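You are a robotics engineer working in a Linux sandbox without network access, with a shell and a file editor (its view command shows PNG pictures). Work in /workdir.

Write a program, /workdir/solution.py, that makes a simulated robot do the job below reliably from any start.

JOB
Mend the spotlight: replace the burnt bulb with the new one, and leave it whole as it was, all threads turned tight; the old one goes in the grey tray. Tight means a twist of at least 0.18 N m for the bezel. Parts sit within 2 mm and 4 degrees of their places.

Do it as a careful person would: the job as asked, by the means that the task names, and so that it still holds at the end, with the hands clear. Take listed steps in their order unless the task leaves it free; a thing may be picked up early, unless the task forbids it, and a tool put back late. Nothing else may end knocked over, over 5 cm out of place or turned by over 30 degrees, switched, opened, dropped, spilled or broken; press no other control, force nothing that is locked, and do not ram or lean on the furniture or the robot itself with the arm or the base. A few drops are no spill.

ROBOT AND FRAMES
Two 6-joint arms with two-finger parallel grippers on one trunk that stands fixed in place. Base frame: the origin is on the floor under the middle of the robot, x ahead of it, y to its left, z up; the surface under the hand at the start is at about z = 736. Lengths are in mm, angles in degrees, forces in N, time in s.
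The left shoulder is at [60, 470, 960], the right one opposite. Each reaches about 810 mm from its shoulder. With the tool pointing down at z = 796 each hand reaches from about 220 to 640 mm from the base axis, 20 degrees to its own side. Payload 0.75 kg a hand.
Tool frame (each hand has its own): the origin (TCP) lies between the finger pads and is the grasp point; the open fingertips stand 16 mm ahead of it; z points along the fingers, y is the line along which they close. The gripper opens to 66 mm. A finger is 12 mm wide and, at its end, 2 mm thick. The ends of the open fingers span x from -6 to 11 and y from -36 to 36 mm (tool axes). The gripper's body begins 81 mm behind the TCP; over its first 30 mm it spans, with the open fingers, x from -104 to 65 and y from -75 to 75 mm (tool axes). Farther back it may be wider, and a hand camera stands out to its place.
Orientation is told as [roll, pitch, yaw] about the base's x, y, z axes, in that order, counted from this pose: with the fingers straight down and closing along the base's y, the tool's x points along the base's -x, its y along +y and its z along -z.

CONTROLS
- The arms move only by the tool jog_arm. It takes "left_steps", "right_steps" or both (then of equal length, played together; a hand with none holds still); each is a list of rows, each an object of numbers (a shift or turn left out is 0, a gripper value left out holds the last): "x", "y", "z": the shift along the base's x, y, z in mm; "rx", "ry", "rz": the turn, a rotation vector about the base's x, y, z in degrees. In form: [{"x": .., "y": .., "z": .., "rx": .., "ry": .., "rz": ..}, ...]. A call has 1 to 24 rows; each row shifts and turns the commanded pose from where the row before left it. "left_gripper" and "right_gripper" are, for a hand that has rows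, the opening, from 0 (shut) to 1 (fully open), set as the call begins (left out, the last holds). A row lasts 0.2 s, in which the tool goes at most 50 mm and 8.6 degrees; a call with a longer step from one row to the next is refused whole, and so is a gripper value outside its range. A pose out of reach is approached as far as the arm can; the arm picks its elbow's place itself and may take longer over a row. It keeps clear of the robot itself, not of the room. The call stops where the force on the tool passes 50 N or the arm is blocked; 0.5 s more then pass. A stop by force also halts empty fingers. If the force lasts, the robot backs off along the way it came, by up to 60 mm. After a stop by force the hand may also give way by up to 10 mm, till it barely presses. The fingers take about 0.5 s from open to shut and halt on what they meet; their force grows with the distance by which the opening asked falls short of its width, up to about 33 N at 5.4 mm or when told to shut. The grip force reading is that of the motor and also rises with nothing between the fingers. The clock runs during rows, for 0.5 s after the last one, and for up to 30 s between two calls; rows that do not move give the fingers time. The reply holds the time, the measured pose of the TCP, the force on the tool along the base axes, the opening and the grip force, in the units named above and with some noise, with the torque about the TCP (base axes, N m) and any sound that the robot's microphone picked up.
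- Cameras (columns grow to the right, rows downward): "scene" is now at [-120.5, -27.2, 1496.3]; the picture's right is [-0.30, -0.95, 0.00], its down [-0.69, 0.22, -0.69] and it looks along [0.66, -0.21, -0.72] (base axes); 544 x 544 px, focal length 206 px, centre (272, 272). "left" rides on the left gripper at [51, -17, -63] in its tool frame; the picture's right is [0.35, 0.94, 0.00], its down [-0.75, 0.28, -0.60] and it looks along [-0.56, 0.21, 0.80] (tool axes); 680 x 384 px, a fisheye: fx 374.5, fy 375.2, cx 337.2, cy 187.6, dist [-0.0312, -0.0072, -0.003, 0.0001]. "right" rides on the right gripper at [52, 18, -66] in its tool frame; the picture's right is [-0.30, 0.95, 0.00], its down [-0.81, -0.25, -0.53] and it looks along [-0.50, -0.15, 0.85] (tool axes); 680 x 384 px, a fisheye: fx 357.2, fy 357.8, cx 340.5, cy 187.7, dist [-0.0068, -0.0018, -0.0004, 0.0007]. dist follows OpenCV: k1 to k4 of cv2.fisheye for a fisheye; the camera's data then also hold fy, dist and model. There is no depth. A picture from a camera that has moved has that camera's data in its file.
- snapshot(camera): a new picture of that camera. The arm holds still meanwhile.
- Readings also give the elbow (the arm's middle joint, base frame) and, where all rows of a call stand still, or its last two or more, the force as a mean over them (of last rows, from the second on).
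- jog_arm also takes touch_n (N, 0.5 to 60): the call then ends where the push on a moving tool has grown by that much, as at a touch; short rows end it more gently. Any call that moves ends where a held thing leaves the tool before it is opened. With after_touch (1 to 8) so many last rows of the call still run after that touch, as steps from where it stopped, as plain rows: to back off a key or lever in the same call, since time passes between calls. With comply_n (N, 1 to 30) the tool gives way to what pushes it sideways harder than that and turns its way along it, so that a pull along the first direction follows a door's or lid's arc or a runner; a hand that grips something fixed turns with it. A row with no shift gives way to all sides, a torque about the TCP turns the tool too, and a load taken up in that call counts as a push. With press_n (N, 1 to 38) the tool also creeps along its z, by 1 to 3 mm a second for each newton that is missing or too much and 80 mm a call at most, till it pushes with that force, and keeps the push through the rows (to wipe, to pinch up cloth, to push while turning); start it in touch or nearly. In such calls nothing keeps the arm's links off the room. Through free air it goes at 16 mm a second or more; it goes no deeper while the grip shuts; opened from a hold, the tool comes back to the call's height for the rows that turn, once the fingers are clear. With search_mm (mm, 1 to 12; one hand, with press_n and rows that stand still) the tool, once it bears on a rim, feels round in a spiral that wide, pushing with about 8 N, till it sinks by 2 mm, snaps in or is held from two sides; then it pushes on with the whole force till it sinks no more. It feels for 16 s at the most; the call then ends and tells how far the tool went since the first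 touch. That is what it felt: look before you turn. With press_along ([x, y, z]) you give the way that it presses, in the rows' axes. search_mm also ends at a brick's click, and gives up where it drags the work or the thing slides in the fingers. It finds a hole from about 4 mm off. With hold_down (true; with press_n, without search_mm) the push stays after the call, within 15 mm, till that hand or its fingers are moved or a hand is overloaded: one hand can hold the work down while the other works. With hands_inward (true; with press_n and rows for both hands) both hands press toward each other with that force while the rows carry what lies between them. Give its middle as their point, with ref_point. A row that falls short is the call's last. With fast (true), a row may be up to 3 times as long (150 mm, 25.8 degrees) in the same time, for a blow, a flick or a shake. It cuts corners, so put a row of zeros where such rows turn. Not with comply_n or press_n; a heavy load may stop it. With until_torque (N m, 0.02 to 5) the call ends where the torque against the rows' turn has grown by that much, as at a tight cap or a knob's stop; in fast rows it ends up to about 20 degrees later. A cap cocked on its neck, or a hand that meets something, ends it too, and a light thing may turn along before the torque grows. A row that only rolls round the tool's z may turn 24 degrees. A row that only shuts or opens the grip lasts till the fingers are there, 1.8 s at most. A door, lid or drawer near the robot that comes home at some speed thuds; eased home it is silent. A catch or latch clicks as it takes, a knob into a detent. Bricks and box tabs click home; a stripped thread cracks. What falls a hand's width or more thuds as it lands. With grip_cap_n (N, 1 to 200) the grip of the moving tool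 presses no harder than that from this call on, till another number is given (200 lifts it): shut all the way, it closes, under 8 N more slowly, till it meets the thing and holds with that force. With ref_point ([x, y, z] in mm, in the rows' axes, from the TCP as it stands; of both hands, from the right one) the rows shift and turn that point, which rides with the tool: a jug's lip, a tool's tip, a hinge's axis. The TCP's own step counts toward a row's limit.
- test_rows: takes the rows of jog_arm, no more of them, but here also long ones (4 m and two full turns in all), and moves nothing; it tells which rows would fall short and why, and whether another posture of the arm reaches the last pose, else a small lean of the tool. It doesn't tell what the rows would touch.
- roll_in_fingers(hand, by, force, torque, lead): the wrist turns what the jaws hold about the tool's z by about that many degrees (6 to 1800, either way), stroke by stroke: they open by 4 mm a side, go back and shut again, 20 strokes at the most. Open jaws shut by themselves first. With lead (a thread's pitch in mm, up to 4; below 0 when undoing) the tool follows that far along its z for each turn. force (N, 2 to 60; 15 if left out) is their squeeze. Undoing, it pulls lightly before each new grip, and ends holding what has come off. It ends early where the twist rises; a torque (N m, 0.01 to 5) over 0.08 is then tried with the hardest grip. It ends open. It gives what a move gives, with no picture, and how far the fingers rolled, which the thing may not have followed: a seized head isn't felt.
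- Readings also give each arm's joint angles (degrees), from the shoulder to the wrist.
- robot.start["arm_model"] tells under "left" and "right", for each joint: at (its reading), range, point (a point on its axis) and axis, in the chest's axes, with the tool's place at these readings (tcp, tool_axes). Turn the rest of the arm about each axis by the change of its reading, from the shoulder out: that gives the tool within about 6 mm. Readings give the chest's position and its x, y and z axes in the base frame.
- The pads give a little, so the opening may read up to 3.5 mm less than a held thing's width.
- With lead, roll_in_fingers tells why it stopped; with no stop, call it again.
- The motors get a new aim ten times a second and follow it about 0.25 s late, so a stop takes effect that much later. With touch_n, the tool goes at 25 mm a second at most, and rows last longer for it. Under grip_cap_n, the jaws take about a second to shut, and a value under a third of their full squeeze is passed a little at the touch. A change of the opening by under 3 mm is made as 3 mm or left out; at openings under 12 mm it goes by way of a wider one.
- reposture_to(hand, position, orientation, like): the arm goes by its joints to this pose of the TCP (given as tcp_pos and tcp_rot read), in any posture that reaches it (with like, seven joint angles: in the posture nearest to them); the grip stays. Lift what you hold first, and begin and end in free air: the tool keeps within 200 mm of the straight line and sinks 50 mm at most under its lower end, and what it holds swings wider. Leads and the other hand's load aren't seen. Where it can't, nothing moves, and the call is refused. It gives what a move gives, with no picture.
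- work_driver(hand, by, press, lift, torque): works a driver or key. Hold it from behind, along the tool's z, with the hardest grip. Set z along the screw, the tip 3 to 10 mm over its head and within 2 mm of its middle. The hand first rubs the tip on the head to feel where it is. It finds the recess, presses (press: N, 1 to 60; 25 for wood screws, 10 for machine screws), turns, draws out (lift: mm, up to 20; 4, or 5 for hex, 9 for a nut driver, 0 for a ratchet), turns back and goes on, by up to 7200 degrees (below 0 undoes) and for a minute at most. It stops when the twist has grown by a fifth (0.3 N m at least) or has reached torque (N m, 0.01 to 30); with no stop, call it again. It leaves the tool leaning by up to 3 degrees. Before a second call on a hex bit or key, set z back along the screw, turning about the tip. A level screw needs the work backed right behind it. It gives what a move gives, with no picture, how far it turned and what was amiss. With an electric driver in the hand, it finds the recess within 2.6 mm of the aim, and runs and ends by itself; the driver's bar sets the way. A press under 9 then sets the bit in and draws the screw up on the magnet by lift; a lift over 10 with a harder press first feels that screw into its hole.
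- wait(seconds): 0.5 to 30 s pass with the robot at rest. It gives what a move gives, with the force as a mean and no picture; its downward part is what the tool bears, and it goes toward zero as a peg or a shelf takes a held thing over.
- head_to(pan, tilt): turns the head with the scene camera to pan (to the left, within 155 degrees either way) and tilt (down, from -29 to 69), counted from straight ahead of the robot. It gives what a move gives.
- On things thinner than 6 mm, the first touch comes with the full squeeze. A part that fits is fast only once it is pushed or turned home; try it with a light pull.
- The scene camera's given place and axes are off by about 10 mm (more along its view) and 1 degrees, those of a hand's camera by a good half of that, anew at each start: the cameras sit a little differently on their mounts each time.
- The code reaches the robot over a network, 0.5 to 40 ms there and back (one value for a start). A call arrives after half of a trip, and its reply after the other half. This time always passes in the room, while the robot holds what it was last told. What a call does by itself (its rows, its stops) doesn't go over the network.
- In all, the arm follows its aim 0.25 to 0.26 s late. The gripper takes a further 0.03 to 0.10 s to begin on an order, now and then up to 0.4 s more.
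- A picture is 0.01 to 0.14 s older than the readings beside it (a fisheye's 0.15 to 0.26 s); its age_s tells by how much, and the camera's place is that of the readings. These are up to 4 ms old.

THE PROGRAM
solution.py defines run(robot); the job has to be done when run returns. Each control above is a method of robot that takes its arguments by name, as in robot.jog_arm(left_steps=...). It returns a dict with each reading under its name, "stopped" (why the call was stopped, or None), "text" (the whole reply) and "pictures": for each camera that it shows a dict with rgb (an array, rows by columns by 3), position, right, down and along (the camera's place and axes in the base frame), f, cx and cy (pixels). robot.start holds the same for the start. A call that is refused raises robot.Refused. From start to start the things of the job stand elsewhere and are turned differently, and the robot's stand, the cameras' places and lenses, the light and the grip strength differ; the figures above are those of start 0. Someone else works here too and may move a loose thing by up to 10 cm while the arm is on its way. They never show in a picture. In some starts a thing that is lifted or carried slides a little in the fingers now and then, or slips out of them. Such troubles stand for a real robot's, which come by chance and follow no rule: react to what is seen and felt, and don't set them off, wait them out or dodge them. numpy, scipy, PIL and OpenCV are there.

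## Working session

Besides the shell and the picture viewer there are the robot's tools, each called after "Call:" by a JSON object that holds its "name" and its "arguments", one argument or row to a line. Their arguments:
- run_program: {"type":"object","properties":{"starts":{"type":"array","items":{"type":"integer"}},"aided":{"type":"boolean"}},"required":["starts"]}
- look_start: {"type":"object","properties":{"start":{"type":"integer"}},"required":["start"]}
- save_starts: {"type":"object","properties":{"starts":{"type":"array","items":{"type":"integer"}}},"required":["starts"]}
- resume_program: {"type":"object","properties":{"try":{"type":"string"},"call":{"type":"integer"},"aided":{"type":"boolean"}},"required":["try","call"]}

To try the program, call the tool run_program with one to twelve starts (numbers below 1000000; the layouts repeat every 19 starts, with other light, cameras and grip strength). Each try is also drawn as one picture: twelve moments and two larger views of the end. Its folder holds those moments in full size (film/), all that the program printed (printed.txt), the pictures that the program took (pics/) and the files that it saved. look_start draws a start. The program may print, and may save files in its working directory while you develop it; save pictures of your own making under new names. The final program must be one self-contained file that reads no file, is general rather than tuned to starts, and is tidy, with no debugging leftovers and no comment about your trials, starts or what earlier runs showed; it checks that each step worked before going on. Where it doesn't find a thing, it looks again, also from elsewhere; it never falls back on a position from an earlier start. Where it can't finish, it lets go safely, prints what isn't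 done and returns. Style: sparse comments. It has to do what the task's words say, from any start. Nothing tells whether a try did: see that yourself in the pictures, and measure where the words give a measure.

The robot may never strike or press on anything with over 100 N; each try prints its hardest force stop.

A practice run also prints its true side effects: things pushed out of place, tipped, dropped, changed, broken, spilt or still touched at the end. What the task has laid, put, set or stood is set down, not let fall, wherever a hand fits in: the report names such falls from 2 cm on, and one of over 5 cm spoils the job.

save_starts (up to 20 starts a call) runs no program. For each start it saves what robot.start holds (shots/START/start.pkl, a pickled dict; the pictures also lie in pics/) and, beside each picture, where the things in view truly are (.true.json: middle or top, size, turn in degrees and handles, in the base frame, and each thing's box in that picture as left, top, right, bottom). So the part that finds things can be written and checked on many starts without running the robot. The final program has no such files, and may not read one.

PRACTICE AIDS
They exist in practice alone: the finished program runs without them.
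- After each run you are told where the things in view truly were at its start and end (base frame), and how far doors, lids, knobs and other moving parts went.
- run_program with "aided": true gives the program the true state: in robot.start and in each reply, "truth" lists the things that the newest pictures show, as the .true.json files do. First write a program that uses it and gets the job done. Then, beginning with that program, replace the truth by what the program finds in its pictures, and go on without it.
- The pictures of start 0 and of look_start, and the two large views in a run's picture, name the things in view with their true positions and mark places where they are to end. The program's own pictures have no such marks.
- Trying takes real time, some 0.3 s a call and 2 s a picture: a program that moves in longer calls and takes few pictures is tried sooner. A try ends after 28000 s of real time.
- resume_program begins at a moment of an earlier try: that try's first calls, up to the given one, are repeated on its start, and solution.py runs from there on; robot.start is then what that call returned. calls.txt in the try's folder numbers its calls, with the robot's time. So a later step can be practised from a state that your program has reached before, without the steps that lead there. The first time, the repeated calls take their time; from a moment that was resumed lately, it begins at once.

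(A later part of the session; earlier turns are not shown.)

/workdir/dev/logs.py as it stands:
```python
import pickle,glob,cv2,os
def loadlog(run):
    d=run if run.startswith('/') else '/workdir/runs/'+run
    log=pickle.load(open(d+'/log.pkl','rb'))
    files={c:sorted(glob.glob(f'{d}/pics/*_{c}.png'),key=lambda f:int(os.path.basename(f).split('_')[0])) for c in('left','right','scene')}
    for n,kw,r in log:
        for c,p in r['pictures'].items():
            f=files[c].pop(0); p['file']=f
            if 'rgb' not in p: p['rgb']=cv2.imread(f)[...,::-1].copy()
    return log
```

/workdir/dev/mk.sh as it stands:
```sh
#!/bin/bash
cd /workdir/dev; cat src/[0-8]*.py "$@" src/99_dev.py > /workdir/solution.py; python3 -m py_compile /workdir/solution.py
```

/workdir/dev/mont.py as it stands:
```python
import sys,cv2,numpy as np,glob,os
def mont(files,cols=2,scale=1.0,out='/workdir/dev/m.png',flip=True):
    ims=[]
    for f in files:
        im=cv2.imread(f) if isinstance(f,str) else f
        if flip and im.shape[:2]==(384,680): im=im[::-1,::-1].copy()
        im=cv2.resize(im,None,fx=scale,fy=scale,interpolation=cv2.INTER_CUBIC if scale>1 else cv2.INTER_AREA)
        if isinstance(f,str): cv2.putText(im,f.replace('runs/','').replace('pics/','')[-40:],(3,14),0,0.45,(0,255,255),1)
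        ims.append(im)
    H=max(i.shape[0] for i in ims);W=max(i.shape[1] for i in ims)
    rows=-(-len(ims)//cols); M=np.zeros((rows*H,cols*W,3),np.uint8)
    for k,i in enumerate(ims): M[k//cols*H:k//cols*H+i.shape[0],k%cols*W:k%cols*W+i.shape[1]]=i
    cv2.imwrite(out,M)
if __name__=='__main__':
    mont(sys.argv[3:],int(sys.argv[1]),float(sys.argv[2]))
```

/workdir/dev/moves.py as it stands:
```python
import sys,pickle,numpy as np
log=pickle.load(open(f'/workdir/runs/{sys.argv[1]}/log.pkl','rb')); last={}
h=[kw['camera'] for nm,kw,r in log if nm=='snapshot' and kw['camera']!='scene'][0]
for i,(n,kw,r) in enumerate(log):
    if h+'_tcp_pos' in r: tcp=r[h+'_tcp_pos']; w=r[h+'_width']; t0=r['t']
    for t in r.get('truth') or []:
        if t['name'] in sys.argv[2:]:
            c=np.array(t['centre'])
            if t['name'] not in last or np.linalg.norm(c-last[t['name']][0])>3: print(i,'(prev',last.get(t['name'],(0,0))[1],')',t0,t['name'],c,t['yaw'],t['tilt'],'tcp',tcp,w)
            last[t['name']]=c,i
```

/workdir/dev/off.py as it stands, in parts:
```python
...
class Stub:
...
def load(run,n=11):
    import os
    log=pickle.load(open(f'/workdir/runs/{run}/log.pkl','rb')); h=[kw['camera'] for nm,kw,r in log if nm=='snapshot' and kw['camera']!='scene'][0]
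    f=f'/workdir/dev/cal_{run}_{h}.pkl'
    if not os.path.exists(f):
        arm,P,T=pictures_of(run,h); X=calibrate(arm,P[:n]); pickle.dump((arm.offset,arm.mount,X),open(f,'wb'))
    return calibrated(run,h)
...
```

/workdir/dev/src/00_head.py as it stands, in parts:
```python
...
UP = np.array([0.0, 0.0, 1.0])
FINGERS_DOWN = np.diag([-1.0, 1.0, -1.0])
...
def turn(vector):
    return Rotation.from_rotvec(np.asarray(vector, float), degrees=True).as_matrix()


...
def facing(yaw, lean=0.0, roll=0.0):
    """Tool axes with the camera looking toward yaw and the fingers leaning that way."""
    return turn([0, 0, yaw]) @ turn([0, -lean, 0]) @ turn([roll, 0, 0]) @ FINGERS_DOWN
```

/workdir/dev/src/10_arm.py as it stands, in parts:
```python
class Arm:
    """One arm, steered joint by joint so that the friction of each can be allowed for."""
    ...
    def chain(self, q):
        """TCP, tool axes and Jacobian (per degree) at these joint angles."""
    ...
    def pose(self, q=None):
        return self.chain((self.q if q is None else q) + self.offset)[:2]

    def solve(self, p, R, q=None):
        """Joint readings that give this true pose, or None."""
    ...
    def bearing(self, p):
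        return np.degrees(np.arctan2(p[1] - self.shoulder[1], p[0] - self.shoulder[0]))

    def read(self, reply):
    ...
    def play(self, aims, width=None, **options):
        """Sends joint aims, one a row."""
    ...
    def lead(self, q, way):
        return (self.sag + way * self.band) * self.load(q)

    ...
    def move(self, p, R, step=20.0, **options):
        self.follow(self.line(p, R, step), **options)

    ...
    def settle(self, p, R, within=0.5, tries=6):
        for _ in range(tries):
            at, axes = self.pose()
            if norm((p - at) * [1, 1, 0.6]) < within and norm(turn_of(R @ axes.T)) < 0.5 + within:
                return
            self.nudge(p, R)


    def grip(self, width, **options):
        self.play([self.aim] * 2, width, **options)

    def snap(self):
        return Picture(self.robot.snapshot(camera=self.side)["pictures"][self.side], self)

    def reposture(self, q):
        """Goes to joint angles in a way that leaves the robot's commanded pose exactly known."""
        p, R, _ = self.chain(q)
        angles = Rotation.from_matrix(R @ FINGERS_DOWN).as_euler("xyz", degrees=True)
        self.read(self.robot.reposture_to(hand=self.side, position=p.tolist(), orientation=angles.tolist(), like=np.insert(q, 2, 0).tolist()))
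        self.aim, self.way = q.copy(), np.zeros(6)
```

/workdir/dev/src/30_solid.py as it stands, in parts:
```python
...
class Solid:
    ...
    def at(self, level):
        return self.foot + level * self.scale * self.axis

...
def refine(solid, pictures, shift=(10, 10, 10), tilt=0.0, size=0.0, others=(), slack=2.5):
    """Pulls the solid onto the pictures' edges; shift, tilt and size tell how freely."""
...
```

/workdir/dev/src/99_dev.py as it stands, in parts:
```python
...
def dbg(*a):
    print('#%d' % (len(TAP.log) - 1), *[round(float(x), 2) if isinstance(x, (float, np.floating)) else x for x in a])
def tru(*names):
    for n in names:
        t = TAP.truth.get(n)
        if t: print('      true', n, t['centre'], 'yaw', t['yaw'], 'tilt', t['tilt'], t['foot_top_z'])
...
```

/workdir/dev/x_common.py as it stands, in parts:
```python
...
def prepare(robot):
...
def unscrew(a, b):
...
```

```bash
cd /workdir; cat runs/014_start16/printed.txt | awk '/^#238/{f=1} f' | grep -v "true lens\|true refl" | sed 's/ F \[.*T \[/ T [/' | cut -c1-190; python3 dev/moves.py 014_start16 lens reflector
```

```text
#238 creep [470.56  -8.47 771.19] [ 0.37 -0.35  1.09] [-0.27  0.01 -0.23] w 21.6 33.0 T [0.41 0.23 0.03] lag [ 0.08 -0.06 -0.52 -0.43  0.    0.54]
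#245 creep [469.12  -8.88 769.25] [-1.07 -0.77  1.16] [-0.3   0.36 -0.53] w 21.6 33.4 T [-0.25 -0.33 -0.04] lag [ 0.08  0.05 -1.15 -0.03  0.31  0.03]
#246 seat [470.34  -9.57 769.51] [ 0.14 -1.45  1.42] [-0.4   0.14 -0.45] w 21.6 32.3 T [0.3  0.38 0.04] lag [ 0.26 -0.08 -0.9  -0.46 -0.09  0.7 ]
#247 seat [470.77 -10.03 769.19] [ 0.58 -1.92  1.09] [-0.65 -0.07 -0.4 ] w 21.6 33.1 T [0.32 0.43 0.06] lag [ 0.26  0.24 -0.43 -0.44  0.11  0.63]
#249 look bulb [472.6  -12.36 745.18] [-0.09  1.3   0.19] [-9.85 12.34] 0.62
      true burnt bulb [481.0, -4.0, 762.0] yaw -89.0 tilt 14 [746.0, 777.0]
#250 open [469.95  -8.53 764.17] [-0.24 -0.42 -3.93] [-0.03 -0.04 -0.3 ] w 35.6 0.1 T [0.09 0.2  0.05] lag [ 0.15 -0.2  -0.45  0.27  0.08  0.04]
#254 look bulb [473.4  -12.25 743.84] [ 1.31 -0.8  -0.01] [ 0. -0.] 0.72
      true burnt bulb [484.0, -7.0, 760.0] yaw -90.0 tilt 0 [748.0, 772.0]
#278 new [372.06  75.03 739.98] 0.69
#282 look bulb [372.27  74.87 739.98] [ 0.2  -0.17  0.01] [0. 0.] 0.77
#294 at [373.99  73.15 764.59] [ 0.11  0.42 -0.02] [0.52 0.18 0.14] w 65.5 0.0 T [-0.36 -0.19  0.02] lag [ 0.15  0.17 -1.12  0.05  0.32  0.08]
#296 look bulb [372.38  74.88 739.98] [ 0.32 -0.15  0.  ] [ 0. -0.] 0.82
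#298 shut [374.07  73.15 764.31] [ 0.18  0.42 -0.3 ] [0.56 0.26 0.24] w 21.6 32.7 T [-0.4  -0.17 -0.01] lag [ 0.17  0.1  -1.02  0.03  0.22  0.  ]
#299 up [373.85  72.12 767.38] [-0.03 -0.61 -1.23] [-0.1  -0.01  0.1 ] w 21.6 33.3 T [0.31 0.3  0.09] lag [-0.04 -2.3  -0.55  0.06  0.1  -0.1 ]
#300 up [373.51  73.8  775.4 ] [-0.38  1.07 -1.21] [ 0.2  -0.07 -0.16] w 21.6 32.8 T [-0.39 -0.17  0.02] lag [-0.03 -2.24 -0.77  0.17  0.57 -0.04]
#303 look bulb [372.61  74.83 895.02] [0.18 0.42 0.7 ] [0.09 0.59] 0.74
#307 look bulb [458.43 123.31 798.56] [-0.04  0.9   0.8 ] [-0.74  0.24] 0.75
#308 creep [462.22 121.02 817.76] [0.4  0.84 0.09] [ 0.09 -0.13  0.11] w 21.6 32.4 T [0.17 0.14 0.  ] lag [-0.03  0.11 -0.67  0.46 -0.12 -0.36]
#309 creep [462.11 120.96 814.47] [ 0.29  0.78 -0.2 ] [ 0.18 -0.03  0.1 ] w 21.6 33.4 T [0.29 0.3  0.04] lag [-0.05  0.07 -0.65  0.53 -0.18 -0.58]
#310 creep [461.34 119.39 811.79] [-0.48 -0.79  0.13] [-0.23  0.   -0.43] w 21.6 32.5 T [ 0.34  0.19 -0.03] lag [-0.07  0.2  -0.86  0.13  0.22  0.09]
#312 creep [462.53 121.13 809.06] [ 0.72  0.95 -0.6 ] [-0.   -0.03  0.19] w 21.6 33.5 T [0.23 0.38 0.04] lag [ 0.05  0.08 -0.88  0.11  0.19  0.08]
#313 creep [462.75 119.73 809.26] [ 0.94 -0.45  1.6 ] [-0.39 -0.1   0.15] w 21.6 33.0 T [ 0.39  0.3  -0.03] lag [ 0.04  0.29 -0.87  0.29  0.26 -0.27]
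#314 creep [460.71 121.47 803.82] [-1.1   1.28 -1.84] [0.08 0.43 0.15] w 21.6 32.9 T [-0.32 -0.25  0.02] lag [ 0.04  0.06 -1.09  0.27  0.24 -0.26]
#315 seat [462.33 120.25 802.55] [0.51 0.07 1.04] [-0.01 -0.02  0.47] w 21.6 33.0 T [0.43 0.52 0.08] lag [ 0.18  0.19 -1.02 -0.04 -0.05  0.13]
#316 seat [462.23 120.18 802.23] [ 0.42 -0.    0.73] [ 0.05 -0.15  0.36] w 21.6 33.4 T [0.49 0.5  0.21] lag [ 0.13  0.51 -0.5   0.5  -0.29 -0.49]
#318 look bulb [459.79 122.5  779.45] [-0.29  0.25  0.38] [-1.3   0.03] 0.59
      true new bulb [468.0, 128.0, 795.0] yaw -128.0 tilt 1 [782.0, 807.0]
      true lamp body [468.0, 128.0, 771.0] yaw -80.0 tilt 0 [752.0, 790.0]
#319 open [464.47 122.62 802.53] [2.66 2.44 1.03] [ 0.08 -0.28 -0.01] w 35.1 0.1 T [ 0.28  0.42 -0.03] lag [ 0.5   0.56 -0.55  0.43 -0.21  0.31]
#323 look bulb [459.52 122.11 778.34] [-0.09 -0.14 -0.  ] [0. 0.] 0.69
      true new bulb [468.0, 128.0, 795.0] yaw -125.0 tilt 0 [782.0, 807.0]
      true lamp body [467.0, 128.0, 771.0] yaw -80.0 tilt 0 [752.0, 790.0]
#328 look reflector [448.68 274.79 739.83] [ 0.58  1.24 -0.02] [ 0. -0.] 0.55
#336 at [450.87 272.38 776.24] [ 0.16  0.16 -0.73] [ 0.37  0.56 -0.27] w 65.8 0.1 T [-0.14 -0.41 -0.01] lag [ 0.03 -0.02 -0.69  0.48 -0.12 -0.19]
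#338 look reflector [449.13 274.42 739.84] [ 1.04  0.87 -0.02] [-0. -0.] 0.55
#340 shut [451.18 272.19 776.33] [ 0.46 -0.03 -0.64] [ 0.32  0.47 -0.27] w 41.1 32.9 T [0.18 0.4  0.02] lag [ 0.02 -0.02 -0.69  0.48 -0.02 -0.19]
#341 up [451.25 271.03 781.43] [ 0.54 -1.19  0.46] [-0.3   0.08  0.27] w 41.1 32.8 T [ 0.24  0.36 -0.06] lag [ 0.18 -2.05 -0.26 -0.11 -0.13  0.07]
#342 up [450.34 272.21 788.64] [-0.37 -0.01 -0.34] [ 0.08  0.05 -0.17] w 41.1 33.0 T [-0.21 -0.36  0.06] lag [ 0.14 -2.05 -0.37 -0.11  0.54  0.12]
#345 look reflector [448.86 272.95 878.97] [ 1.68 -0.67 -1.63] [0.47 0.53] 0.63
#349 look reflector [460.59 122.75 808.7 ] [ 1.35 -0.47 -0.99] [-0.25 -0.19] 0.6
#350 creep [460.98 121.49 842.31] [-1.07  1.03 -1.67] [0.43 0.21 0.12] w 41.1 32.7 T [ 0.21  0.38 -0.03] lag [-0.06  0.09 -0.71  0.35 -0.3   0.08]
#351 creep [461.16 121.63 839.03] [-0.88  1.17 -1.95] [0.52 0.31 0.13] w 41.1 32.6 T [0.25 0.38 0.  ] lag [-0.04 -0.01 -0.71  0.33 -0.49  0.09]
#352 creep [463.32 119.41 839.04] [ 1.28 -1.05  1.06] [-0.08 -0.4   0.12] w 41.1 33.1 T [0.37 0.29 0.02] lag [-0.08 -0.06 -0.34  0.45 -0.26 -0.33]
#359 creep [462.57 120.15 837.31] [ 0.53 -0.31  1.33] [ 0.17  0.24 -0.07] w 41.1 32.9 T [ 0.38  0.26 -0.02] lag [-0.06  0.12 -0.88 -0.11 -0.38  0.3 ]
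#360 creep [463.3  120.65 833.96] [ 1.26  0.19 -0.02] [ 0.09 -0.18  0.14] w 41.1 32.9 T [0.39 0.49 0.02] lag [-0.06 -0.03 -0.29  0.21 -0.18 -0.23]
#361 creep [463.2  120.55 833.87] [1.16 0.09 1.89] [ 0.06 -0.15  0.15] w 41.1 32.9 T [ 0.46  0.54 -0.02] lag [-0.06  0.16 -0.27  0.76 -0.38 -0.61]
#362 seat [462.52 119.98 832.95] [ 0.48 -0.48  2.73] [ 0.07 -0.22 -0.05] w 41.1 33.1 T [0.49 0.47 0.  ] lag [ 0.08  0.29 -0.32  0.7  -0.41 -0.42]
#363 seat [462.94 119.61 832.43] [ 0.9  -0.85  2.21] [-0.11 -0.43 -0.14] w 41.1 33.0 T [0.49 0.51 0.  ] lag [-0.16  0.57 -0.36  0.68 -0.38 -0.33]
#365 look reflector [461.59 120.83 794.48] [ 0.79 -0.5  -1.42] [-0.11  0.99] 0.53
#366 open [462.94 119.61 832.43] [ 0.9  -0.85  2.21] [-0.11 -0.43 -0.14] w 55.1 0.1 T [-0.08 -0.23 -0.05] lag [-0.16  0.57 -0.36  0.68 -0.38 -0.33]
#370 look reflector [459.55 121.91 793.69] [-0.06 -0.34 -0.03] [ 0. -0.] 0.5
#375 look bezel [388.24 203.79 739.94] [1.14 1.24 0.08] [ 0. -0.] 0.74
#388 at [390.36 200.28 795.66] [ 0.99 -0.4  -0.52] [-0.22 -0.24 -0.22] w 66.0 0.0 T [0.23 0.39 0.1 ] lag [ 0.23  0.14 -0.53 -0.05  0.11  0.38]
#390 look bezel [388.59 204.12 739.99] [1.5  1.58 0.14] [ 0. -0.] 0.66
#392 shut [390.47 200.24 795.62] [ 1.1  -0.45 -0.56] [-0.08 -0.36  0.01] w 52.0 32.8 T [ 0.29  0.42 -0.07] lag [ 0.11  0.12 -0.5   0.44  0.11 -0.34]
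#393 up [390.92 200.02 800.23] [ 1.55 -0.67  0.05] [ 0.12 -0.26 -0.22] w 52.0 33.3 T [-0.27 -0.3  -0.03] lag [-0.12 -1.96 -0.92  0.57  0.42 -0.33]
#394 up [389.69 200.4  808.6 ] [ 0.32 -0.29  0.42] [-0.07 -0.03 -0.18] w 52.0 33.2 T [-0.19 -0.38 -0.08] lag [-0.04 -1.85 -0.4   0.31  0.42  0.05]
#397 look bezel [385.36 205.   862.89] [-0.27  0.68  0.7 ] [ 0.57 -0.48] 0.8
#401 look bezel [458.83 123.   844.97] [-0.52  1.03 -0.83] [ 1.1  -0.46] 0.81
#402 creep [464.4  118.23 895.48] [ 0.71 -0.69  0.25] [-0.37 -0.44 -0.16] w 52.0 33.1 T [ 0.34  0.33 -0.04] lag [ 0.15  0.14 -0.59  0.24  0.29  0.23]
#403 creep [463.54 119.58 891.22] [-0.14  0.65 -1.02] [-0.03 -0.01  0.32] w 52.0 33.7 T [-0.29 -0.23 -0.03] lag [ 0.17  0.07 -0.82  0.32  0.59 -0.21]
#404 creep [462.62 119.79 888.64] [-1.06  0.86 -0.59] [0.25 0.27 0.06] w 52.0 32.7 T [0.18 0.07 0.02] lag [ 0.13  0.03 -0.84  0.51 -0.13 -0.45]
#411 creep [463.22 119.6  887.05] [-0.47  0.68 -0.19] [0.37 0.27 0.05] w 52.0 32.9 T [0.42 0.24 0.02] lag [ 0.13  0.02 -0.95  0.58 -0.4  -0.4 ]
#412 creep [464.14 119.07 884.9 ] [ 0.46  0.14 -0.33] [ 0.03 -0.14  0.03] w 52.0 32.9 T [ 0.36  0.29 -0.02] lag [ 0.15 -0.01 -0.53  0.58  0.05 -0.34]
#413 creep [463.66 119.02 883.  ] [-0.02  0.09 -0.23] [-0.05 -0.21  0.02] w 52.0 32.2 T [0.32 0.26 0.03] lag [ 0.11  0.22 -0.92  0.62  0.55 -0.43]
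#414 in [463.6  117.81 841.57] [-0.08 -1.11  4.28] [-0.24 -0.08 -0.05] w 52.0 33.1 T [-0.01 -0.14  0.01] lag [-0.12  0.07 -0.51  0.31  0.11 -0.24]
#415 seat [463.98 118.84 837.29] [ 0.3  -0.09  0.  ] [-0.15  0.12 -0.06] w 52.0 33.6 T [0.18 0.55 0.02] lag [ 0.02 -0.   -0.4  -0.16 -0.13  0.19]
#416 seat [463.71 118.68 837.07] [ 0.02 -0.25 -0.22] [-0.13 -0.11  0.01] w 52.0 33.3 T [0.28 0.66 0.06] lag [ 0.17  0.35 -0.49  0.08 -0.24 -0.1 ]
#418 look bezel [459.76 121.95 781.98] [0.02 0.08 0.03] [ 0.77 -0.21] 0.84
      true bezel [468.0, 128.0, 817.0] yaw 27.0 tilt 0 [786.0, 847.0]
#419 open [464.09 118.64 834.65] [ 0.41 -0.28 -2.64] [-0.15 -0.2   0.01] w 66.0 0.0 T [0.22 0.25 0.03] lag [ 0.18  0.13 -0.6   0.14  0.18 -0.12]
#423 look bezel [460.21 121.96 782.17] [ 0.59 -0.29 -0.02] [ 0. -0.] 0.77
      true bezel [468.0, 128.0, 817.0] yaw 27.0 tilt 0 [786.0, 847.0]
#433 look bezel [460.45 121.94 782.09] [-0.27 -0.01  0.02] [ 0. -0.] 0.75
#441 turn [458.89 121.84 837.01] [-0.73 -0.41 -0.88] [-0.68  0.07  0.19] w 51.5 32.4 T [0.14 0.   0.05] lag [ 0.06  0.57 -0.71 -0.26  0.01 -0.01]
#442 open [458.56 123.37 832.61]   w 66.0 0.1 T [0.19 0.33 0.02] lag [ 0.06  0.1  -0.74  0.03 -0.02 -0.02]
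#445 look bezel [459.02 122.24 781.3 ] [-1.43  0.3  -0.78] [ 0.62 -0.21] 0.83
      true bezel [467.0, 128.0, 816.0] yaw -142.0 tilt 0 [786.0, 846.0]
#450 turn [457.82 122.15 837.39] [-1.8   0.1   0.38] [-0.77 -0.11 -0.14] w 51.5 32.6 T [ 0.05 -0.1   0.01] lag [ 0.01 -1.31 -1.26 -0.32 -0.03  0.27]
#451 open [459.74 121.76 837.52]   w 66.0 0.0 T [-0.37 -0.24  0.07] lag [ 0.07 -1.3  -1.26 -0.19  0.45  0.32]
#454 look bezel [458.69 122.32 780.37] [-0.33  0.08 -0.93] [ 0.75 -0.13] 0.83
      true bezel [467.0, 128.0, 815.0] yaw 47.0 tilt 0 [785.0, 845.0]
#458 turn [458.38 121.48 836.25] [-1.04 -0.71  0.18] [-0.32 -0.09  0.06] w 52.0 33.2 T [0.6  0.98 0.14] lag [ 0.15  0.66 -0.5  -0.   -0.45 -0.19]
#459 open [458.27 121.72 832.56]   w 65.8 0.1 T [0.26 0.29 0.03] lag [ 0.17  0.41 -0.79 -0.    0.09  0.21]
#462 look bezel [459.08 122.24 779.44] [ 0.39 -0.08 -0.94] [ 0.66 -0.14] 0.84
      true bezel [467.0, 129.0, 814.0] yaw -123.0 tilt 0 [784.0, 845.0]
#472 turn [458.88 121.74 833.14] [-0.84 -0.37 -2.  ] [-0.69  0.34  0.31] w 51.2 32.5 T [0.25 0.48 0.13] lag [ 0.15  0.26 -1.   -0.66 -0.8   0.08]
#473 open [460.7  120.96 833.06]   w 66.0 0.1 T [0.24 0.4  0.08] lag [ 0.16  0.27 -1.04 -0.5  -0.21  0.45]
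#476 look bezel [459.53 122.13 778.61] [ 0.45 -0.11 -0.82] [ 0.62 -0.15] 0.84
      true bezel [468.0, 128.0, 813.0] yaw 67.0 tilt 0 [783.0, 844.0]
  [479 jog_arm] ['stopped in row 15 (left hand): the torque grew by the amount asked; the commanded pose is now the measured one']
#479 the left arm was stopped: stopped in row 15 (left hand): the torque grew by the amount asked; the commanded pose is now the measured one
#479 turn [459.77 121.88 834.22] [-0.36 -0.1  -0.1 ] [ -0.12  -0.13 109.61] w 52.0 32.6 T [-0.48 -0.45 -0.07] lag [0. 0. 0. 0. 0. 0.]
#480 open [459.67 121.87 834.22]   w 66.0 0.0 T [-0.14 -0.28 -0.05] lag [ 0.01  0.01 -0.01 -0.05 -0.01 -0.09]
#483 look bezel [459.74 122.16 778.36] [ 0.21  0.03 -0.26] [ 0.69 -0.12] 0.83
      true bezel [468.0, 128.0, 813.0] yaw 7.0 tilt 0 [782.0, 843.0]
  [492 jog_arm] ['stopped in row 5 (left hand): the torque grew by the amount asked; the commanded pose is now the measured one']
#492 the left arm was stopped: stopped in row 5 (left hand): the torque grew by the amount asked; the commanded pose is now the measured one
#492 turn [459.94 121.96 831.98] [-0.47 -0.09 -2.08] [  0.44  -0.   158.  ] w 51.2 33.3 T [-0.15 -0.12 -0.06] lag [0. 0. 0. 0. 0. 0.]
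#493 open [459.94 122.05 831.98]   w 66.0 0.1 T [-0.15 -0.25 -0.07] lag [ 0.01  0.   -0.01 -0.01 -0.01 -0.34]
#496 look bezel [459.41 122.19 778.41] [-0.33  0.03  0.06] [ 0.75 -0.12] 0.82
      true bezel [468.0, 128.0, 813.0] yaw -5.0 tilt 0 [782.0, 843.0]
cpu 10
0 (prev 0 ) 0.0 reflector [467. 129. 813.] -80.0 0 tcp [306.9, 176.9, 1071.2] 66.0
0 (prev 0 ) 0.0 lens [467. 129. 831.] -80.0 0 tcp [306.9, 176.9, 1071.2] 66.0
151 (prev 150 ) 284.7 reflector [468. 129. 817.] -80.0 0 tcp [469.0, 123.3, 840.6] 41.3
151 (prev 150 ) 284.7 lens [468. 129. 835.] -79.0 0 tcp [469.0, 123.3, 840.6] 41.3
152 (prev 151 ) 286.6 reflector [467. 128. 823.] -80.0 0 tcp [468.3, 122.2, 846.9] 41.3
152 (prev 151 ) 286.6 lens [467. 128. 841.] -80.0 0 tcp [468.3, 122.2, 846.9] 41.3
153 (prev 152 ) 289.8 reflector [468. 129. 899.] -80.0 0 tcp [470.0, 124.0, 922.7] 41.3
153 (prev 152 ) 289.8 lens [468. 129. 917.] -80.0 0 tcp [470.0, 124.0, 922.7] 41.3
156 (prev 155 ) 293.7 reflector [453. 281. 901.] -66.0 1 tcp [454.0, 277.2, 924.3] 41.3
156 (prev 155 ) 293.7 lens [452. 281. 919.] -66.0 1 tcp [454.0, 277.2, 924.3] 41.3
157 (prev 156 ) 297.4 reflector [453. 281. 772.] -65.0 0 tcp [453.8, 276.2, 795.5] 41.3
157 (prev 156 ) 297.4 lens [453. 282. 790.] -65.0 0 tcp [453.8, 276.2, 795.5] 41.3
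160 (prev 159 ) 299.6 reflector [453. 282. 768.] -65.0 0 tcp [453.8, 276.7, 791.2] 41.3
160 (prev 159 ) 299.6 lens [453. 282. 786.] -65.0 0 tcp [453.8, 276.7, 791.2] 41.3
161 (prev 160 ) 300.6 reflector [452. 282. 763.] -66.0 0 tcp [453.0, 276.9, 787.0] 41.3
161 (prev 160 ) 300.6 lens [452. 282. 781.] -66.0 0 tcp [453.0, 276.9, 787.0] 41.3
341 (prev 340 ) 545.2 reflector [456. 278. 764.] -65.0 1 tcp [457.0, 272.5, 786.6] 41.1
341 (prev 340 ) 545.2 lens [456. 278. 782.] -65.0 1 tcp [457.0, 272.5, 786.6] 41.1
342 (prev 341 ) 546.8 reflector [455. 279. 772.] -66.0 1 tcp [456.1, 273.8, 793.8] 41.1
342 (prev 341 ) 546.8 lens [454. 280. 790.] -65.0 1 tcp [456.1, 273.8, 793.8] 41.1
343 (prev 342 ) 551.5 reflector [454. 280. 900.] -66.0 0 tcp [455.9, 276.5, 922.0] 41.1
343 (prev 342 ) 551.5 lens [453. 280. 918.] -65.0 1 tcp [455.9, 276.5, 922.0] 41.1
346 (prev 345 ) 555.5 reflector [467. 130. 898.] -80.0 1 tcp [468.6, 124.6, 919.9] 41.1
346 (prev 345 ) 555.5 lens [466. 130. 916.] -79.0 0 tcp [468.6, 124.6, 919.9] 41.1
347 (prev 346 ) 558.0 reflector [468. 129. 830.] -80.0 1 tcp [468.7, 123.2, 852.3] 41.1
347 (prev 346 ) 558.0 lens [467. 129. 848.] -79.0 1 tcp [468.7, 123.2, 852.3] 41.1
350 (prev 349 ) 560.1 reflector [467. 130. 826.] -80.0 0 tcp [468.1, 123.4, 848.4] 41.1
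350 (prev 349 ) 560.1 lens [467. 130. 844.] -79.0 0 tcp [468.1, 123.4, 848.4] 41.1
351 (prev 350 ) 561.1 reflector [467. 129. 823.] -80.0 0 tcp [468.3, 123.5, 845.1] 41.1
352 (prev 351 ) 562.2 reflector [470. 127. 823.] -80.0 1 tcp [470.4, 121.2, 845.2] 41.1
353 (prev 352 ) 563.3 reflector [467. 129. 821.] -80.0 0 tcp [467.7, 122.6, 843.2] 41.1
353 (prev 352 ) 563.3 lens [466. 129. 839.] -79.0 0 tcp [467.7, 122.6, 843.2] 41.1
360 (prev 359 ) 571.1 reflector [470. 128. 818.] -80.0 1 tcp [470.4, 122.4, 840.1] 41.1
360 (prev 359 ) 571.1 lens [469. 129. 836.] -79.0 1 tcp [470.4, 122.4, 840.1] 41.1
366 (prev 365 ) 577.6 reflector [468. 128. 813.] -80.0 0 tcp [470.0, 121.3, 838.6] 55.1
366 (prev 365 ) 577.6 lens [468. 128. 831.] -80.0 0 tcp [470.0, 121.3, 838.6] 55.1
```

```bash
cd /workdir; cat runs/014_start16/printed.txt | awk '/^#2[12]/{f=1} /^#238/{f=0} f' | sed 's/ F \[.*T \[/ T [/' | cut -c1-170; python3 dev/moves.py 014_start16 'burnt bulb'; cd dev; cat > t3.py <<'EOF'
from off import *
log=pickle.load(open('/workdir/runs/013_start16/log.pkl','rb')); st=pickle.load(open('/workdir/shots/16/start.pkl','rb'))
a=Arm(Stub(st),'left'); kw=log[1][1]; p=np.array(kw['position']); R=Rotation.from_euler('xyz',kw['orientation'],degrees=True).as_matrix()@FINGERS_DOWN
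a.read(log[1][2]); D=[]; prev=a.q
for n,kw,r in log[3:]:
    AA=[]
    for s in kw['left_steps']: p=p+[s['x'],s['y'],s['z']]; R=turn([s['rx'],s['ry'],s['rz']])@R; AA.append(a.solve(p,R))
    q0=a.q.copy(); a.read(r); aim=AA[-1]; J=a.chain(a.q)[2]
    D.append((np.sign(aim-AA[0]),aim-a.q,aim,a.q,a.q-q0,aim-AA[0],aim-prev,J[3:].T@a.torque)); prev=aim
W,L,A,Q,M,S,S2,T=(np.array(x)[1:] for x in zip(*D))
ok=(M*W>0.03).all(1); E=L.copy()
for j in range(6):
    for s in(1,-1): m=W[:,j]==s; E[m,j]-=np.median(L[m&ok,j])
J=a.chain(a.q)[2]; B=turn([0,0,a.bearing(a.pose()[0])]); C=E@J.T; C=np.c_[C[:,:3]@B,C[:,3:]@B]
print('cart',C[ok].std(0)); print(np.corrcoef(C[ok].T)); print(np.linalg.svd(E[ok]/np.sqrt(ok.sum()),full_matrices=False)[1:])
for mode in ([0,2],[1],[3]):
    m=ok&np.isin(np.arange(120)//30,mode)
    for nm,X in (('last',S),('total',S2)):
        X=np.c_[X,W,np.ones(120)][m]; c=np.linalg.lstsq(X,L[m],rcond=None)[0]; print(mode,nm,E[m].std(0),(L[m]-X@c).std(0)*np.sqrt(m.sum()/(m.sum()-13)))
for j in (3,4,5):
    for s in (1,-1): m=ok&(W[:,j]==s); print(j,s,T[m,j].mean().round(3),T[m,j].std().round(3),np.corrcoef(T[m,j],L[m,j])[0,1].round(2))
EOF
python3 t3.py
```

```text
#22 view [378.71 156.99 955.8 ] [0.5  0.82 0.62] [-0.   -0.17 -0.12] w 66.0 0.2 T [-0.14 -0.44  0.13] lag [-0.06 -0.07 -0.74  0.26  0.22  0.05]
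#24 view [396.81 172.19 945.5 ] [-0.43  0.65 -0.41] [-0.05  0.02  0.08] w 66.0 0.0 T [0.27 0.36 0.09] lag [ 0.16 -2.1  -0.2  -0.23 -0.1   0.23]
#26 view [385.09 185.41 933.4 ] [-0.15 -0.84  0.09] [0.21 0.19 0.21] w 66.0 0.1 T [0.27 0.13 0.02] lag [-0.25 -2.2   0.29  0.32 -0.63 -0.46]
#26 fingers [ 0.22  3.31 -1.92  0.3  -0.02 -0.49] 0.79 0.5
#26 calib [ 0.    0.68 -0.23  2.26  1.19  0.06  0.13  3.69 -1.79  0.41  0.02 -0.33] sd [0.14 0.11 0.02 0.06 0.21 0.15 0.29 0.21] 1223 969.0 0.33
#26 bezel [459.09 122.55 776.85] [-7.91 -6.45 -4.15] 0.96 0.97 0.83
#33 over [459.31 122.31 857.31] [-0.31  0.05 -0.11] [0.   0.25 0.01] w 66.0 0.1 T [0.21 0.41 0.04] lag [-0.13 -0.36 -0.46 -0.07 -0.09  0.17]
#34 down [458.06 123.48 832.1 ] [-1.55  1.23 -0.31] [0.05 0.28 0.03] w 66.0 0.1 T [ 0.26  0.36 -0.02] lag [ 0.15 -0.12 -0.32 -0.2  -0.02  0.27]
#35 back [459.74 122.23 831.13] [ 0.13 -0.03 -1.28] [ 0.07 -0.07 -0.24] w 66.0 0.1 T [-0.22 -0.21  0.01] lag [ 0.1  -0.35 -0.69 -0.01  0.15 -0.16]
#38 turn [458.75 123.39 832.68] [-0.86  1.13 -0.58] [ 0.16  0.16 -0.23] w 52.0 32.9 T [ 0.41  0.49 -0.05] lag [-0.17 -2.57 -0.49  0.13  0.02  0.49]
#41 back [459.56 122.28 832.39] [-0.05  0.02 -0.88] [-0.09  0.21  0.07] w 66.0 0.1 T [0.32 0.21 0.02] lag [-0.1  -0.41 -0.6  -0.11  0.02 -0.16]
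#44 turn [458.75 122.91 834.14] [-0.87  0.66  0.03] [ 0.29 -0.05 -0.34] w 51.2 32.8 T [-0.1  -0.14 -0.1 ] lag [ 0.01 -2.55 -0.85  0.11  0.18  0.4 ]
#47 back [459.65 122.86 833.98] [ 0.03  0.61 -0.13] [0.04 0.2  0.05] w 66.0 0.1 T [ 0.18 -0.02 -0.03] lag [-0.05 -0.39 -0.56 -0.12  0.02 -0.13]
#50 turn [458.46 122.88 835.55] [-1.15  0.63  0.58] [ 0.16 -0.05 -0.52] w 52.0 33.2 T [ 0.52  0.67 -0.09] lag [ 0.04 -2.4  -0.57 -0.04 -0.    0.63]
#53 back [460.06 122.08 835.14] [ 0.44 -0.18  0.18] [-0.04 -0.03  0.04] w 65.8 0.1 T [-0.08  0.1   0.11] lag [-0.07 -0.4  -0.49 -0.07  0.1  -0.2 ]
#56 turn [458.28 123.25 836.96] [-1.33  1.    1.15] [ 0.1  -0.04 -0.44] w 51.2 32.8 T [-0.03 -0.23 -0.17] lag [-0.14 -2.26 -0.74  0.05  0.03  0.61]
#59 back [458.47 122.25 836.46] [-1.15  0.    0.65] [ 0.07  0.09 -0.31] w 66.0 0.0 T [0.25 0.11 0.02] lag [ 0.05 -0.23 -0.71 -0.21  0.01  0.05]
#64 turn [459.06 123.24 837.46] [-0.55  0.99  0.8 ] [ 0.26  0.07 -0.24] w 52.0 32.3 T [ 0.45  0.66 -0.06] lag [-0.12 -2.5  -0.31  0.1  -0.39  0.44]
#67 back [461.56 121.45 835.91] [ 1.94 -0.8  -0.76] [-0.14 -0.18  0.16] w 65.8 0.0 T [0.19 0.39 0.07] lag [-0.04 -0.5  -0.37 -0.05  0.17 -0.16]
#71 turn [459.05 122.78 837.32] [-0.56  0.53 -0.19] [ 0.37 -0.11 -0.13] w 51.5 33.0 T [ 0.23  0.18 -0.13] lag [-0.04 -2.65 -0.26  0.15 -0.18  0.24]
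#74 back [460.16 122.82 838.05] [0.55 0.56 0.54] [0.05 0.05 0.16] w 66.0 0.0 T [0.23 0.15 0.  ] lag [-0.02 -0.39 -0.38 -0.07  0.04  0.08]
#80 turn [459.55 122.16 837.53] [-0.07 -0.09 -0.83] [ 0.19 -0.09  0.06] w 51.5 32.8 T [ 0.1   0.23 -0.02] lag [ 0.01 -2.79 -0.1   0.03 -0.25  0.09]
#83 at [ 1.1  -0.3   5.16] 0.74
      true bezel [468.0, 128.0, 817.0] yaw 27.0 tilt 0 [786.0, 847.0]
      true lamp body [468.0, 128.0, 771.0] yaw -80.0 tilt 0 [752.0, 790.0]
#87 look bezel [460.5  122.05 782.07] [-0.22  0.1   0.  ] [ 0. -0.] 0.77
#96 at [464.27 121.36 838.46] [1.33 1.33 0.07] [ 0.38 -0.07  0.09] w 65.5 0.0 T [-0.22 -0.36 -0.01] lag [-0.05 -0.06 -0.67  0.31  0.19 -0.  ]
#98 look bezel [460.62 122.05 782.07] [-0.1   0.1   0.01] [ 0. -0.] 0.75
#100 shut [462.96 119.66 838.4 ] [ 0.02 -0.37  0.01] [0.21 0.13 0.15] w 52.0 32.7 T [-0.31 -0.31 -0.07] lag [-0.2  -0.11 -0.59  0.05  0.11 -0.09]
#101 up [462.77 119.7  842.19] [-0.17 -0.33 -0.2 ] [0.1  0.11 0.02] w 52.0 33.1 T [-0.21 -0.38 -0.08] lag [-0.18 -2.59 -0.05  0.42 -0.06 -0.21]
#102 up [462.5  119.79 850.21] [-0.44 -0.24 -0.18] [-0.21 -0.06 -0.04] w 52.0 33.0 T [-0.22 -0.4  -0.01] lag [-0.15 -2.41 -0.94  0.23  0.39 -0.05]
#105 look bezel [459.11 122.25 860.38] [-1.12 -0.18  0.15] [1.3  0.33] 0.82
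#109 look bezel [383.31 205.02 752.48] [-0.96 -0.09  0.17] [1.16 0.23] 0.84
#110 creep [388.14 203.29 805.22] [0.01 0.22 0.73] [-0.19 -0.13  0.04] w 52.0 32.8 T [ 0.32  0.28 -0.03] lag [-0.13  0.1  -0.13 -0.06 -0.29 -0.09]
#111 creep [388.36 203.38 801.51] [0.23 0.31 0.02] [-0.2  -0.14  0.06] w 52.0 33.6 T [ 0.31  0.28 -0.01] lag [-0.11  0.07 -0.21  0.38 -0.09 -0.31]
#112 creep [388.28 203.52 798.9 ] [0.15 0.45 0.41] [-0.17 -0.11  0.07] w 52.0 32.8 T [ 0.28  0.34 -0.03] lag [-0.1   0.14 -0.27  0.51 -0.14 -0.52]
#119 creep [388.66 203.88 797.18] [0.53 0.82 0.69] [ 0.14 -0.14  0.2 ] w 52.0 33.1 T [-0.06  0.08  0.04] lag [ 0.1   0.11 -0.3   0.28 -0.13 -0.37]
#120 seat [388.96 202.89 797.07] [ 0.83 -0.18  0.58] [ 0.1  -0.17  0.21] w 52.0 32.8 T [-0.24 -0.34 -0.08] lag [ 0.03  0.01 -0.65  0.59 -0.08 -0.64]
#121 seat [390.02 202.46 796.96] [ 1.89 -0.61  0.47] [-0.4  -0.38 -0.01] w 52.0 32.8 T [0.71 0.34 0.1 ] lag [-0.02  0.44  0.02 -0.07  0.04  0.29]
#123 look bezel [387.1  204.13 740.75] [-0.16  0.13 -0.  ] [0.92 0.43] 0.85
      true bezel [395.0, 209.0, 775.0] yaw 29.0 tilt 1 [744.0, 805.0]
#124 open [390.42 202.01 797.12] [ 2.29 -1.05  0.63] [-0.42 -0.6   0.01] w 66.0 0.1 T [ 0.32  0.29 -0.02] lag [-0.1   0.44  0.01  0.21  0.23 -0.03]
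#128 look bezel [385.41 204.69 740.31] [ 0.41 -0.31 -0.  ] [0. 0.] 0.3
      true bezel [395.0, 209.0, 774.0] yaw 29.0 tilt 0 [744.0, 805.0]
#133 look reflector [460.14 122.65 793.69] [ 0.53  0.4  -0.02] [ 0. -0.] 0.53
#146 at [462.2  121.01 830.75] [ 0.37  0.69 -0.08] [-0.09  0.4   0.13] w 66.0 0.1 T [-0.31 -0.3  -0.03] lag [-0.   -0.15 -0.64 -0.15 -0.1   0.07]
#148 look reflector [460.42 122.92 793.68] [ 0.8   0.67 -0.04] [0. 0.] 0.57
#150 shut [462.4  121.33 830.83] [ 0.57  1.   -0.  ] [0.05 0.28 0.08] w 41.3 32.7 T [0.06 0.31 0.07] lag [-0.03 -0.13 -0.65  0.09 -0.1  -0.02]
#151 up [461.9  121.52 834.51] [ 0.07  1.19 -0.33] [0.09 0.06 0.09] w 41.3 32.7 T [0.2  0.37 0.02] lag [ 0.21 -2.37 -0.29 -0.01 -0.02  0.07]
#152 up [461.18 120.33 840.82] [-0.66  0.   -2.01] [ 0.05  0.16 -0.06] w 41.3 32.8 T [-0.36 -0.21  0.07] lag [ 0.13 -2.57 -0.78  0.22  0.09 -0.32]
#155 look reflector [461.51 121.99 878.71] [ 1.35  0.2  -0.86] [0.16 0.21] 0.57
#159 look reflector [447.04 275.01 751.14] [ 1.69  0.27 -2.11] [0.35 0.32] 0.65
#160 creep [448.07 275.2  786.07] [0.33 0.43 0.63] [-0.02 -0.1   0.  ] w 41.3 33.3 T [0.13 0.44 0.13] lag [-0.06  0.24 -0.29  0.25 -0.02 -0.4 ]
#161 creep [447.27 275.46 781.88] [-0.47  0.69 -0.56] [ 0.1   0.1  -0.14] w 41.3 33.1 T [0.23 0.4  0.01] lag [-0.07  0.13 -0.35  0.5  -0.17 -0.47]
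#162 creep [447.07 274.99 778.78] [-0.68  0.22 -0.66] [-0.    0.22 -0.14] w 41.3 33.5 T [ 0.27  0.34 -0.03] lag [-0.07  0.06 -0.33  0.31 -0.31 -0.25]
#168 creep [448.65 275.11 777.66] [0.91 0.34 0.22] [ 0.17  0.12 -0.6 ] w 41.3 33.5 T [ 0.24  0.36 -0.01] lag [-0.    0.09 -0.58  0.19 -0.47 -0.13]
#169 seat [449.1  274.77 777.73] [1.36 0.   0.29] [-0.11 -0.24 -0.21] w 41.3 33.0 T [ 0.28  0.39 -0.06] lag [ 0.26 -2.01 -0.09 -0.3  -0.22  0.73]
#170 seat [450.53 273.68 777.75] [ 2.79 -1.09  0.31] [-0.18 -0.79 -0.09] w 41.3 33.0 T [0.11 0.36 0.03] lag [ 0.11  0.46 -0.07  0.18 -0.1   0.09]
#172 look reflector [449.84 274.16 738.57] [ 1.54  0.36 -2.02] [-0.19  0.44] 0.69
      true reflector [456.0, 281.0, 760.0] yaw -65.0 tilt 1 [744.0, 775.0]
      true lens [455.0, 281.0, 778.0] yaw -65.0 tilt 1 [769.0, 786.0]
#173 open [450.53 273.78 777.75] [ 2.79 -0.99  0.31] [-0.17 -0.79 -0.05] w 55.4 0.1 T [-0.02 -0.04  0.  ] lag [ 0.12  0.47 -0.08  0.21 -0.1   0.03]
#177 look reflector [445.95 275.42 740.31] [ 0.95  0.42 -0.  ] [-0.  0.] 0.42
      true reflector [456.0, 280.0, 759.0] yaw -66.0 tilt 0 [744.0, 775.0]
      true lens [455.0, 281.0, 777.0] yaw -65.0 tilt 0 [769.0, 786.0]
#209 look bulb [459.75 122.65 778.35] [0.13 0.39 0.01] [-0.  0.] 0.51
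#222 at [461.99 121.39 803.27] [ 0.16  1.06 -0.67] [ 0.51  0.23 -0.13] w 66.0 0.1 T [-0.35 -0.24  0.02] lag [ 0.16 -0.18 -0.68  0.05  0.17  0.23]
#224 look bulb [459.49 123.11 778.34] [-0.12  0.86 -0.  ] [ 0. -0.] 0.58
#226 shut [461.57 121.39 802.79] [-0.26  1.07 -1.15] [ 0.56  0.33 -0.13] w 21.6 32.4 T [-0.21 -0.36 -0.03] lag [ 0.14 -0.23 -0.67  0.01  0.1   0.24]
#227 up [460.55 121.99 805.49] [-1.28  1.66 -2.45] [0.13 0.09 0.24] w 21.6 32.7 T [-0.19 -0.37 -0.08] lag [ 0.15 -2.46 -0.6   0.19  0.48  0.02]
#228 up [461.8  119.19 816.89] [-0.03 -1.14  0.95] [-0.03  0.12 -0.25] w 21.6 33.1 T [-0.04 -0.22 -0.02] lag [ 0.09 -2.54 -0.75 -0.07  0.18  0.25]
#231 look bulb [460.47 123.46 892.55] [-0.16  1.15  0.23] [-1.18  0.72] 0.63
#235 look bulb [471.82 -10.74 756.06] [-0.16  1.7  -0.06] [-8.02 10.41] 0.62
#236 creep [470.11  -7.49 775.17] [-0.08  0.63 -0.93] [0.2  0.13 0.32] w 21.6 33.0 T [0.29 0.34 0.03] lag [-0.04 -0.24 -0.4   0.09 -0.24 -0.01]
#237 creep [470.13  -7.74 772.96] [-0.07  0.38 -0.14] [0.13 0.07 0.31] w 21.6 33.5 T [0.29 0.33 0.03] lag [-0.06 -0.18 -0.42  0.33 -0.25 -0.44]
28 (prev 0 ) 59.9 burnt bulb [467. 129. 795.] -80.0 0 tcp [467.8, 125.9, 892.2] 66.0
228 (prev 227 ) 393.1 burnt bulb [468. 127. 809.] -80.0 1 tcp [468.9, 120.7, 823.0] 21.6
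229 (prev 228 ) 396.9 burnt bulb [468. 130. 908.] -79.0 0 tcp [469.7, 124.6, 922.8] 21.6
232 (prev 231 ) 400.6 burnt bulb [478.  -1. 907.] -89.0 13 tcp [476.5, -5.2, 922.8] 21.6
233 (prev 232 ) 404.7 burnt bulb [480.  -3. 773.] -89.0 14 tcp [476.7, -9.4, 788.3] 21.6
236 (prev 235 ) 406.8 burnt bulb [480.  -2. 768.] -88.0 13 tcp [476.8, -7.9, 783.1] 21.6
250 (prev 249 ) 421.3 burnt bulb [484.  -7. 760.] -90.0 0 tcp [476.6, -9.1, 772.1] 35.6
cart [0.59 0.51 0.88 0.12 0.16 0.12]
[[ 1.   -0.18  0.61 -0.06 -0.69  0.13]
 [-0.18  1.   -0.01  0.26  0.1  -0.04]
 [ 0.61 -0.01  1.   -0.11 -0.68 -0.03]
 [-0.06  0.26 -0.11  1.    0.16 -0.04]
 [-0.69  0.1  -0.68  0.16  1.   -0.07]
 [ 0.13 -0.04 -0.03 -0.04 -0.07  1.  ]]
(array([0.23, 0.19, 0.1 , 0.08, 0.08, 0.05]), array([[ 0.09,  0.31, -0.65, -0.2 ,  0.6 ,  0.26],
       [-0.21,  0.01, -0.22,  0.5 ,  0.28, -0.76],
       [ 0.02,  0.05, -0.4 ,  0.71, -0.4 ,  0.43],
       [ 0.09, -0.06, -0.57, -0.43, -0.59, -0.37],
       [ 0.02,  0.95,  0.21,  0.01, -0.21, -0.12],
       [-0.97,  0.04, -0.07, -0.16, -0.07,  0.16]]))
[0, 2] last [0.07 0.09 0.16 0.13 0.16 0.16] [0.06 0.09 0.16 0.13 0.16 0.15]
[0, 2] total [0.07 0.09 0.16 0.13 0.16 0.16] [0.05 0.1  0.17 0.13 0.15 0.15]
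[1] last [0.06 0.11 0.15 0.13 0.12 0.16] [0.05 0.09 0.11 0.14 0.11 0.16]
[1] total [0.06 0.11 0.15 0.13 0.12 0.16] [0.07 0.09 0.12 0.13 0.11 0.17]
[3] last [0.06 0.12 0.2  0.12 0.21 0.15] [0.06 0.13 0.19 0.1  0.2  0.14]
[3] total [0.06 0.12 0.2  0.12 0.21 0.15] [0.07 0.13 0.18 0.12 0.2  0.14]
3 1 -0.093 0.06 0.07
3 -1 0.078 0.06 -0.31
4 1 -0.166 0.288 -0.1
4 -1 0.233 0.21 0.3
5 1 -0.029 0.051 -0.07
5 -1 0.023 0.047 0.09
```

```bash
cd /workdir/dev; cat > x5.py <<'EOF'


def run(robot):
    a, P, b = prepare(robot); k = b.scale
    p = np.array([400, 150, 920.]); a.move(p, facing(a.bearing(p), 10)); q0 = a.q.copy()
    rng = np.random.default_rng(0); D = []
    for mode in range(3):
        for i in range(30):
            way = np.where(np.abs(a.q - q0) > 1, -np.sign(a.q - q0), rng.choice([-1, 1], 6))
            q1 = a.q.copy(); aim = a.q + way * rng.uniform(0.35, 0.6, 6) + a.lead(a.q, way)
            if mode == 0: a.reposture(aim)
            if mode == 1: a.play([aim])
            if mode == 2: a.play([aim]); q2 = a.q.copy(); a.play([aim]); a.play([aim]); i < 5 and print(a.q - q2)
            D.append((mode, way, a.aim - a.q, a.q - q1))
    for mode in range(3):
        W, L, M = (np.array([d[k] for d in D if d[0] == mode]) for k in (1, 2, 3))
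        for s in (1, -1):
            m = np.where((W == s) & (M * s > 0.05), L, np.nan); print(mode, s, np.nanmean(m, 0), np.nanstd(m, 0), ((W == s) & (M * s <= 0.05)).sum(0))
    b, c = unscrew(a, b); out = a.bearing(b.foot); R = facing(out); p = c.at(58); J6 = np.array([0, 0, 0, 0, 0, -1.0]); total = 0; fine = False
    for i in range(9):
        R0 = facing(out + 85)
        a.move(p, R0); a.settle(p, R0, 0.8); a.grip(0); a.move(p - 2.5 * UP, R0, free=False); q0 = a.q[5]; L = []
        while abs(a.q[5] - q0) < 165:
            fine |= total + abs(a.q[5] - q0) > 1040
            a.play([a.aim + 2 * J6] * 3 if fine else [a.aim + 4 * j * J6 for j in (1, 2, 3, 4, 5, 5, 5)]); L.append((round(total + abs(a.q[5] - q0), 1), round(a.q[5] - a.aim[5], 1), a.torque[2]))
            fine |= a.torque[2] > 0.3
            if a.torque[2] > 1.6: break
        print(' '.join('%g:%g:%g' % l for l in L)); total += abs(a.q[5] - q0); last = a.torque[2]
        a.aim[5] = a.aim[5]; a.grip(66); a.move(p, R, rest=3); c = refine(c, [a.snap()], (3, 3, 3)); dbg('at', c.foot - b.foot, c.match); tru('bezel'); p = c.at(58)
        if max(l[2] for l in L) > 0.8: break
    a.move(p + 70 * UP, R)
EOF
./mk.sh x_common.py x5.py
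```

```text
(no output)
```

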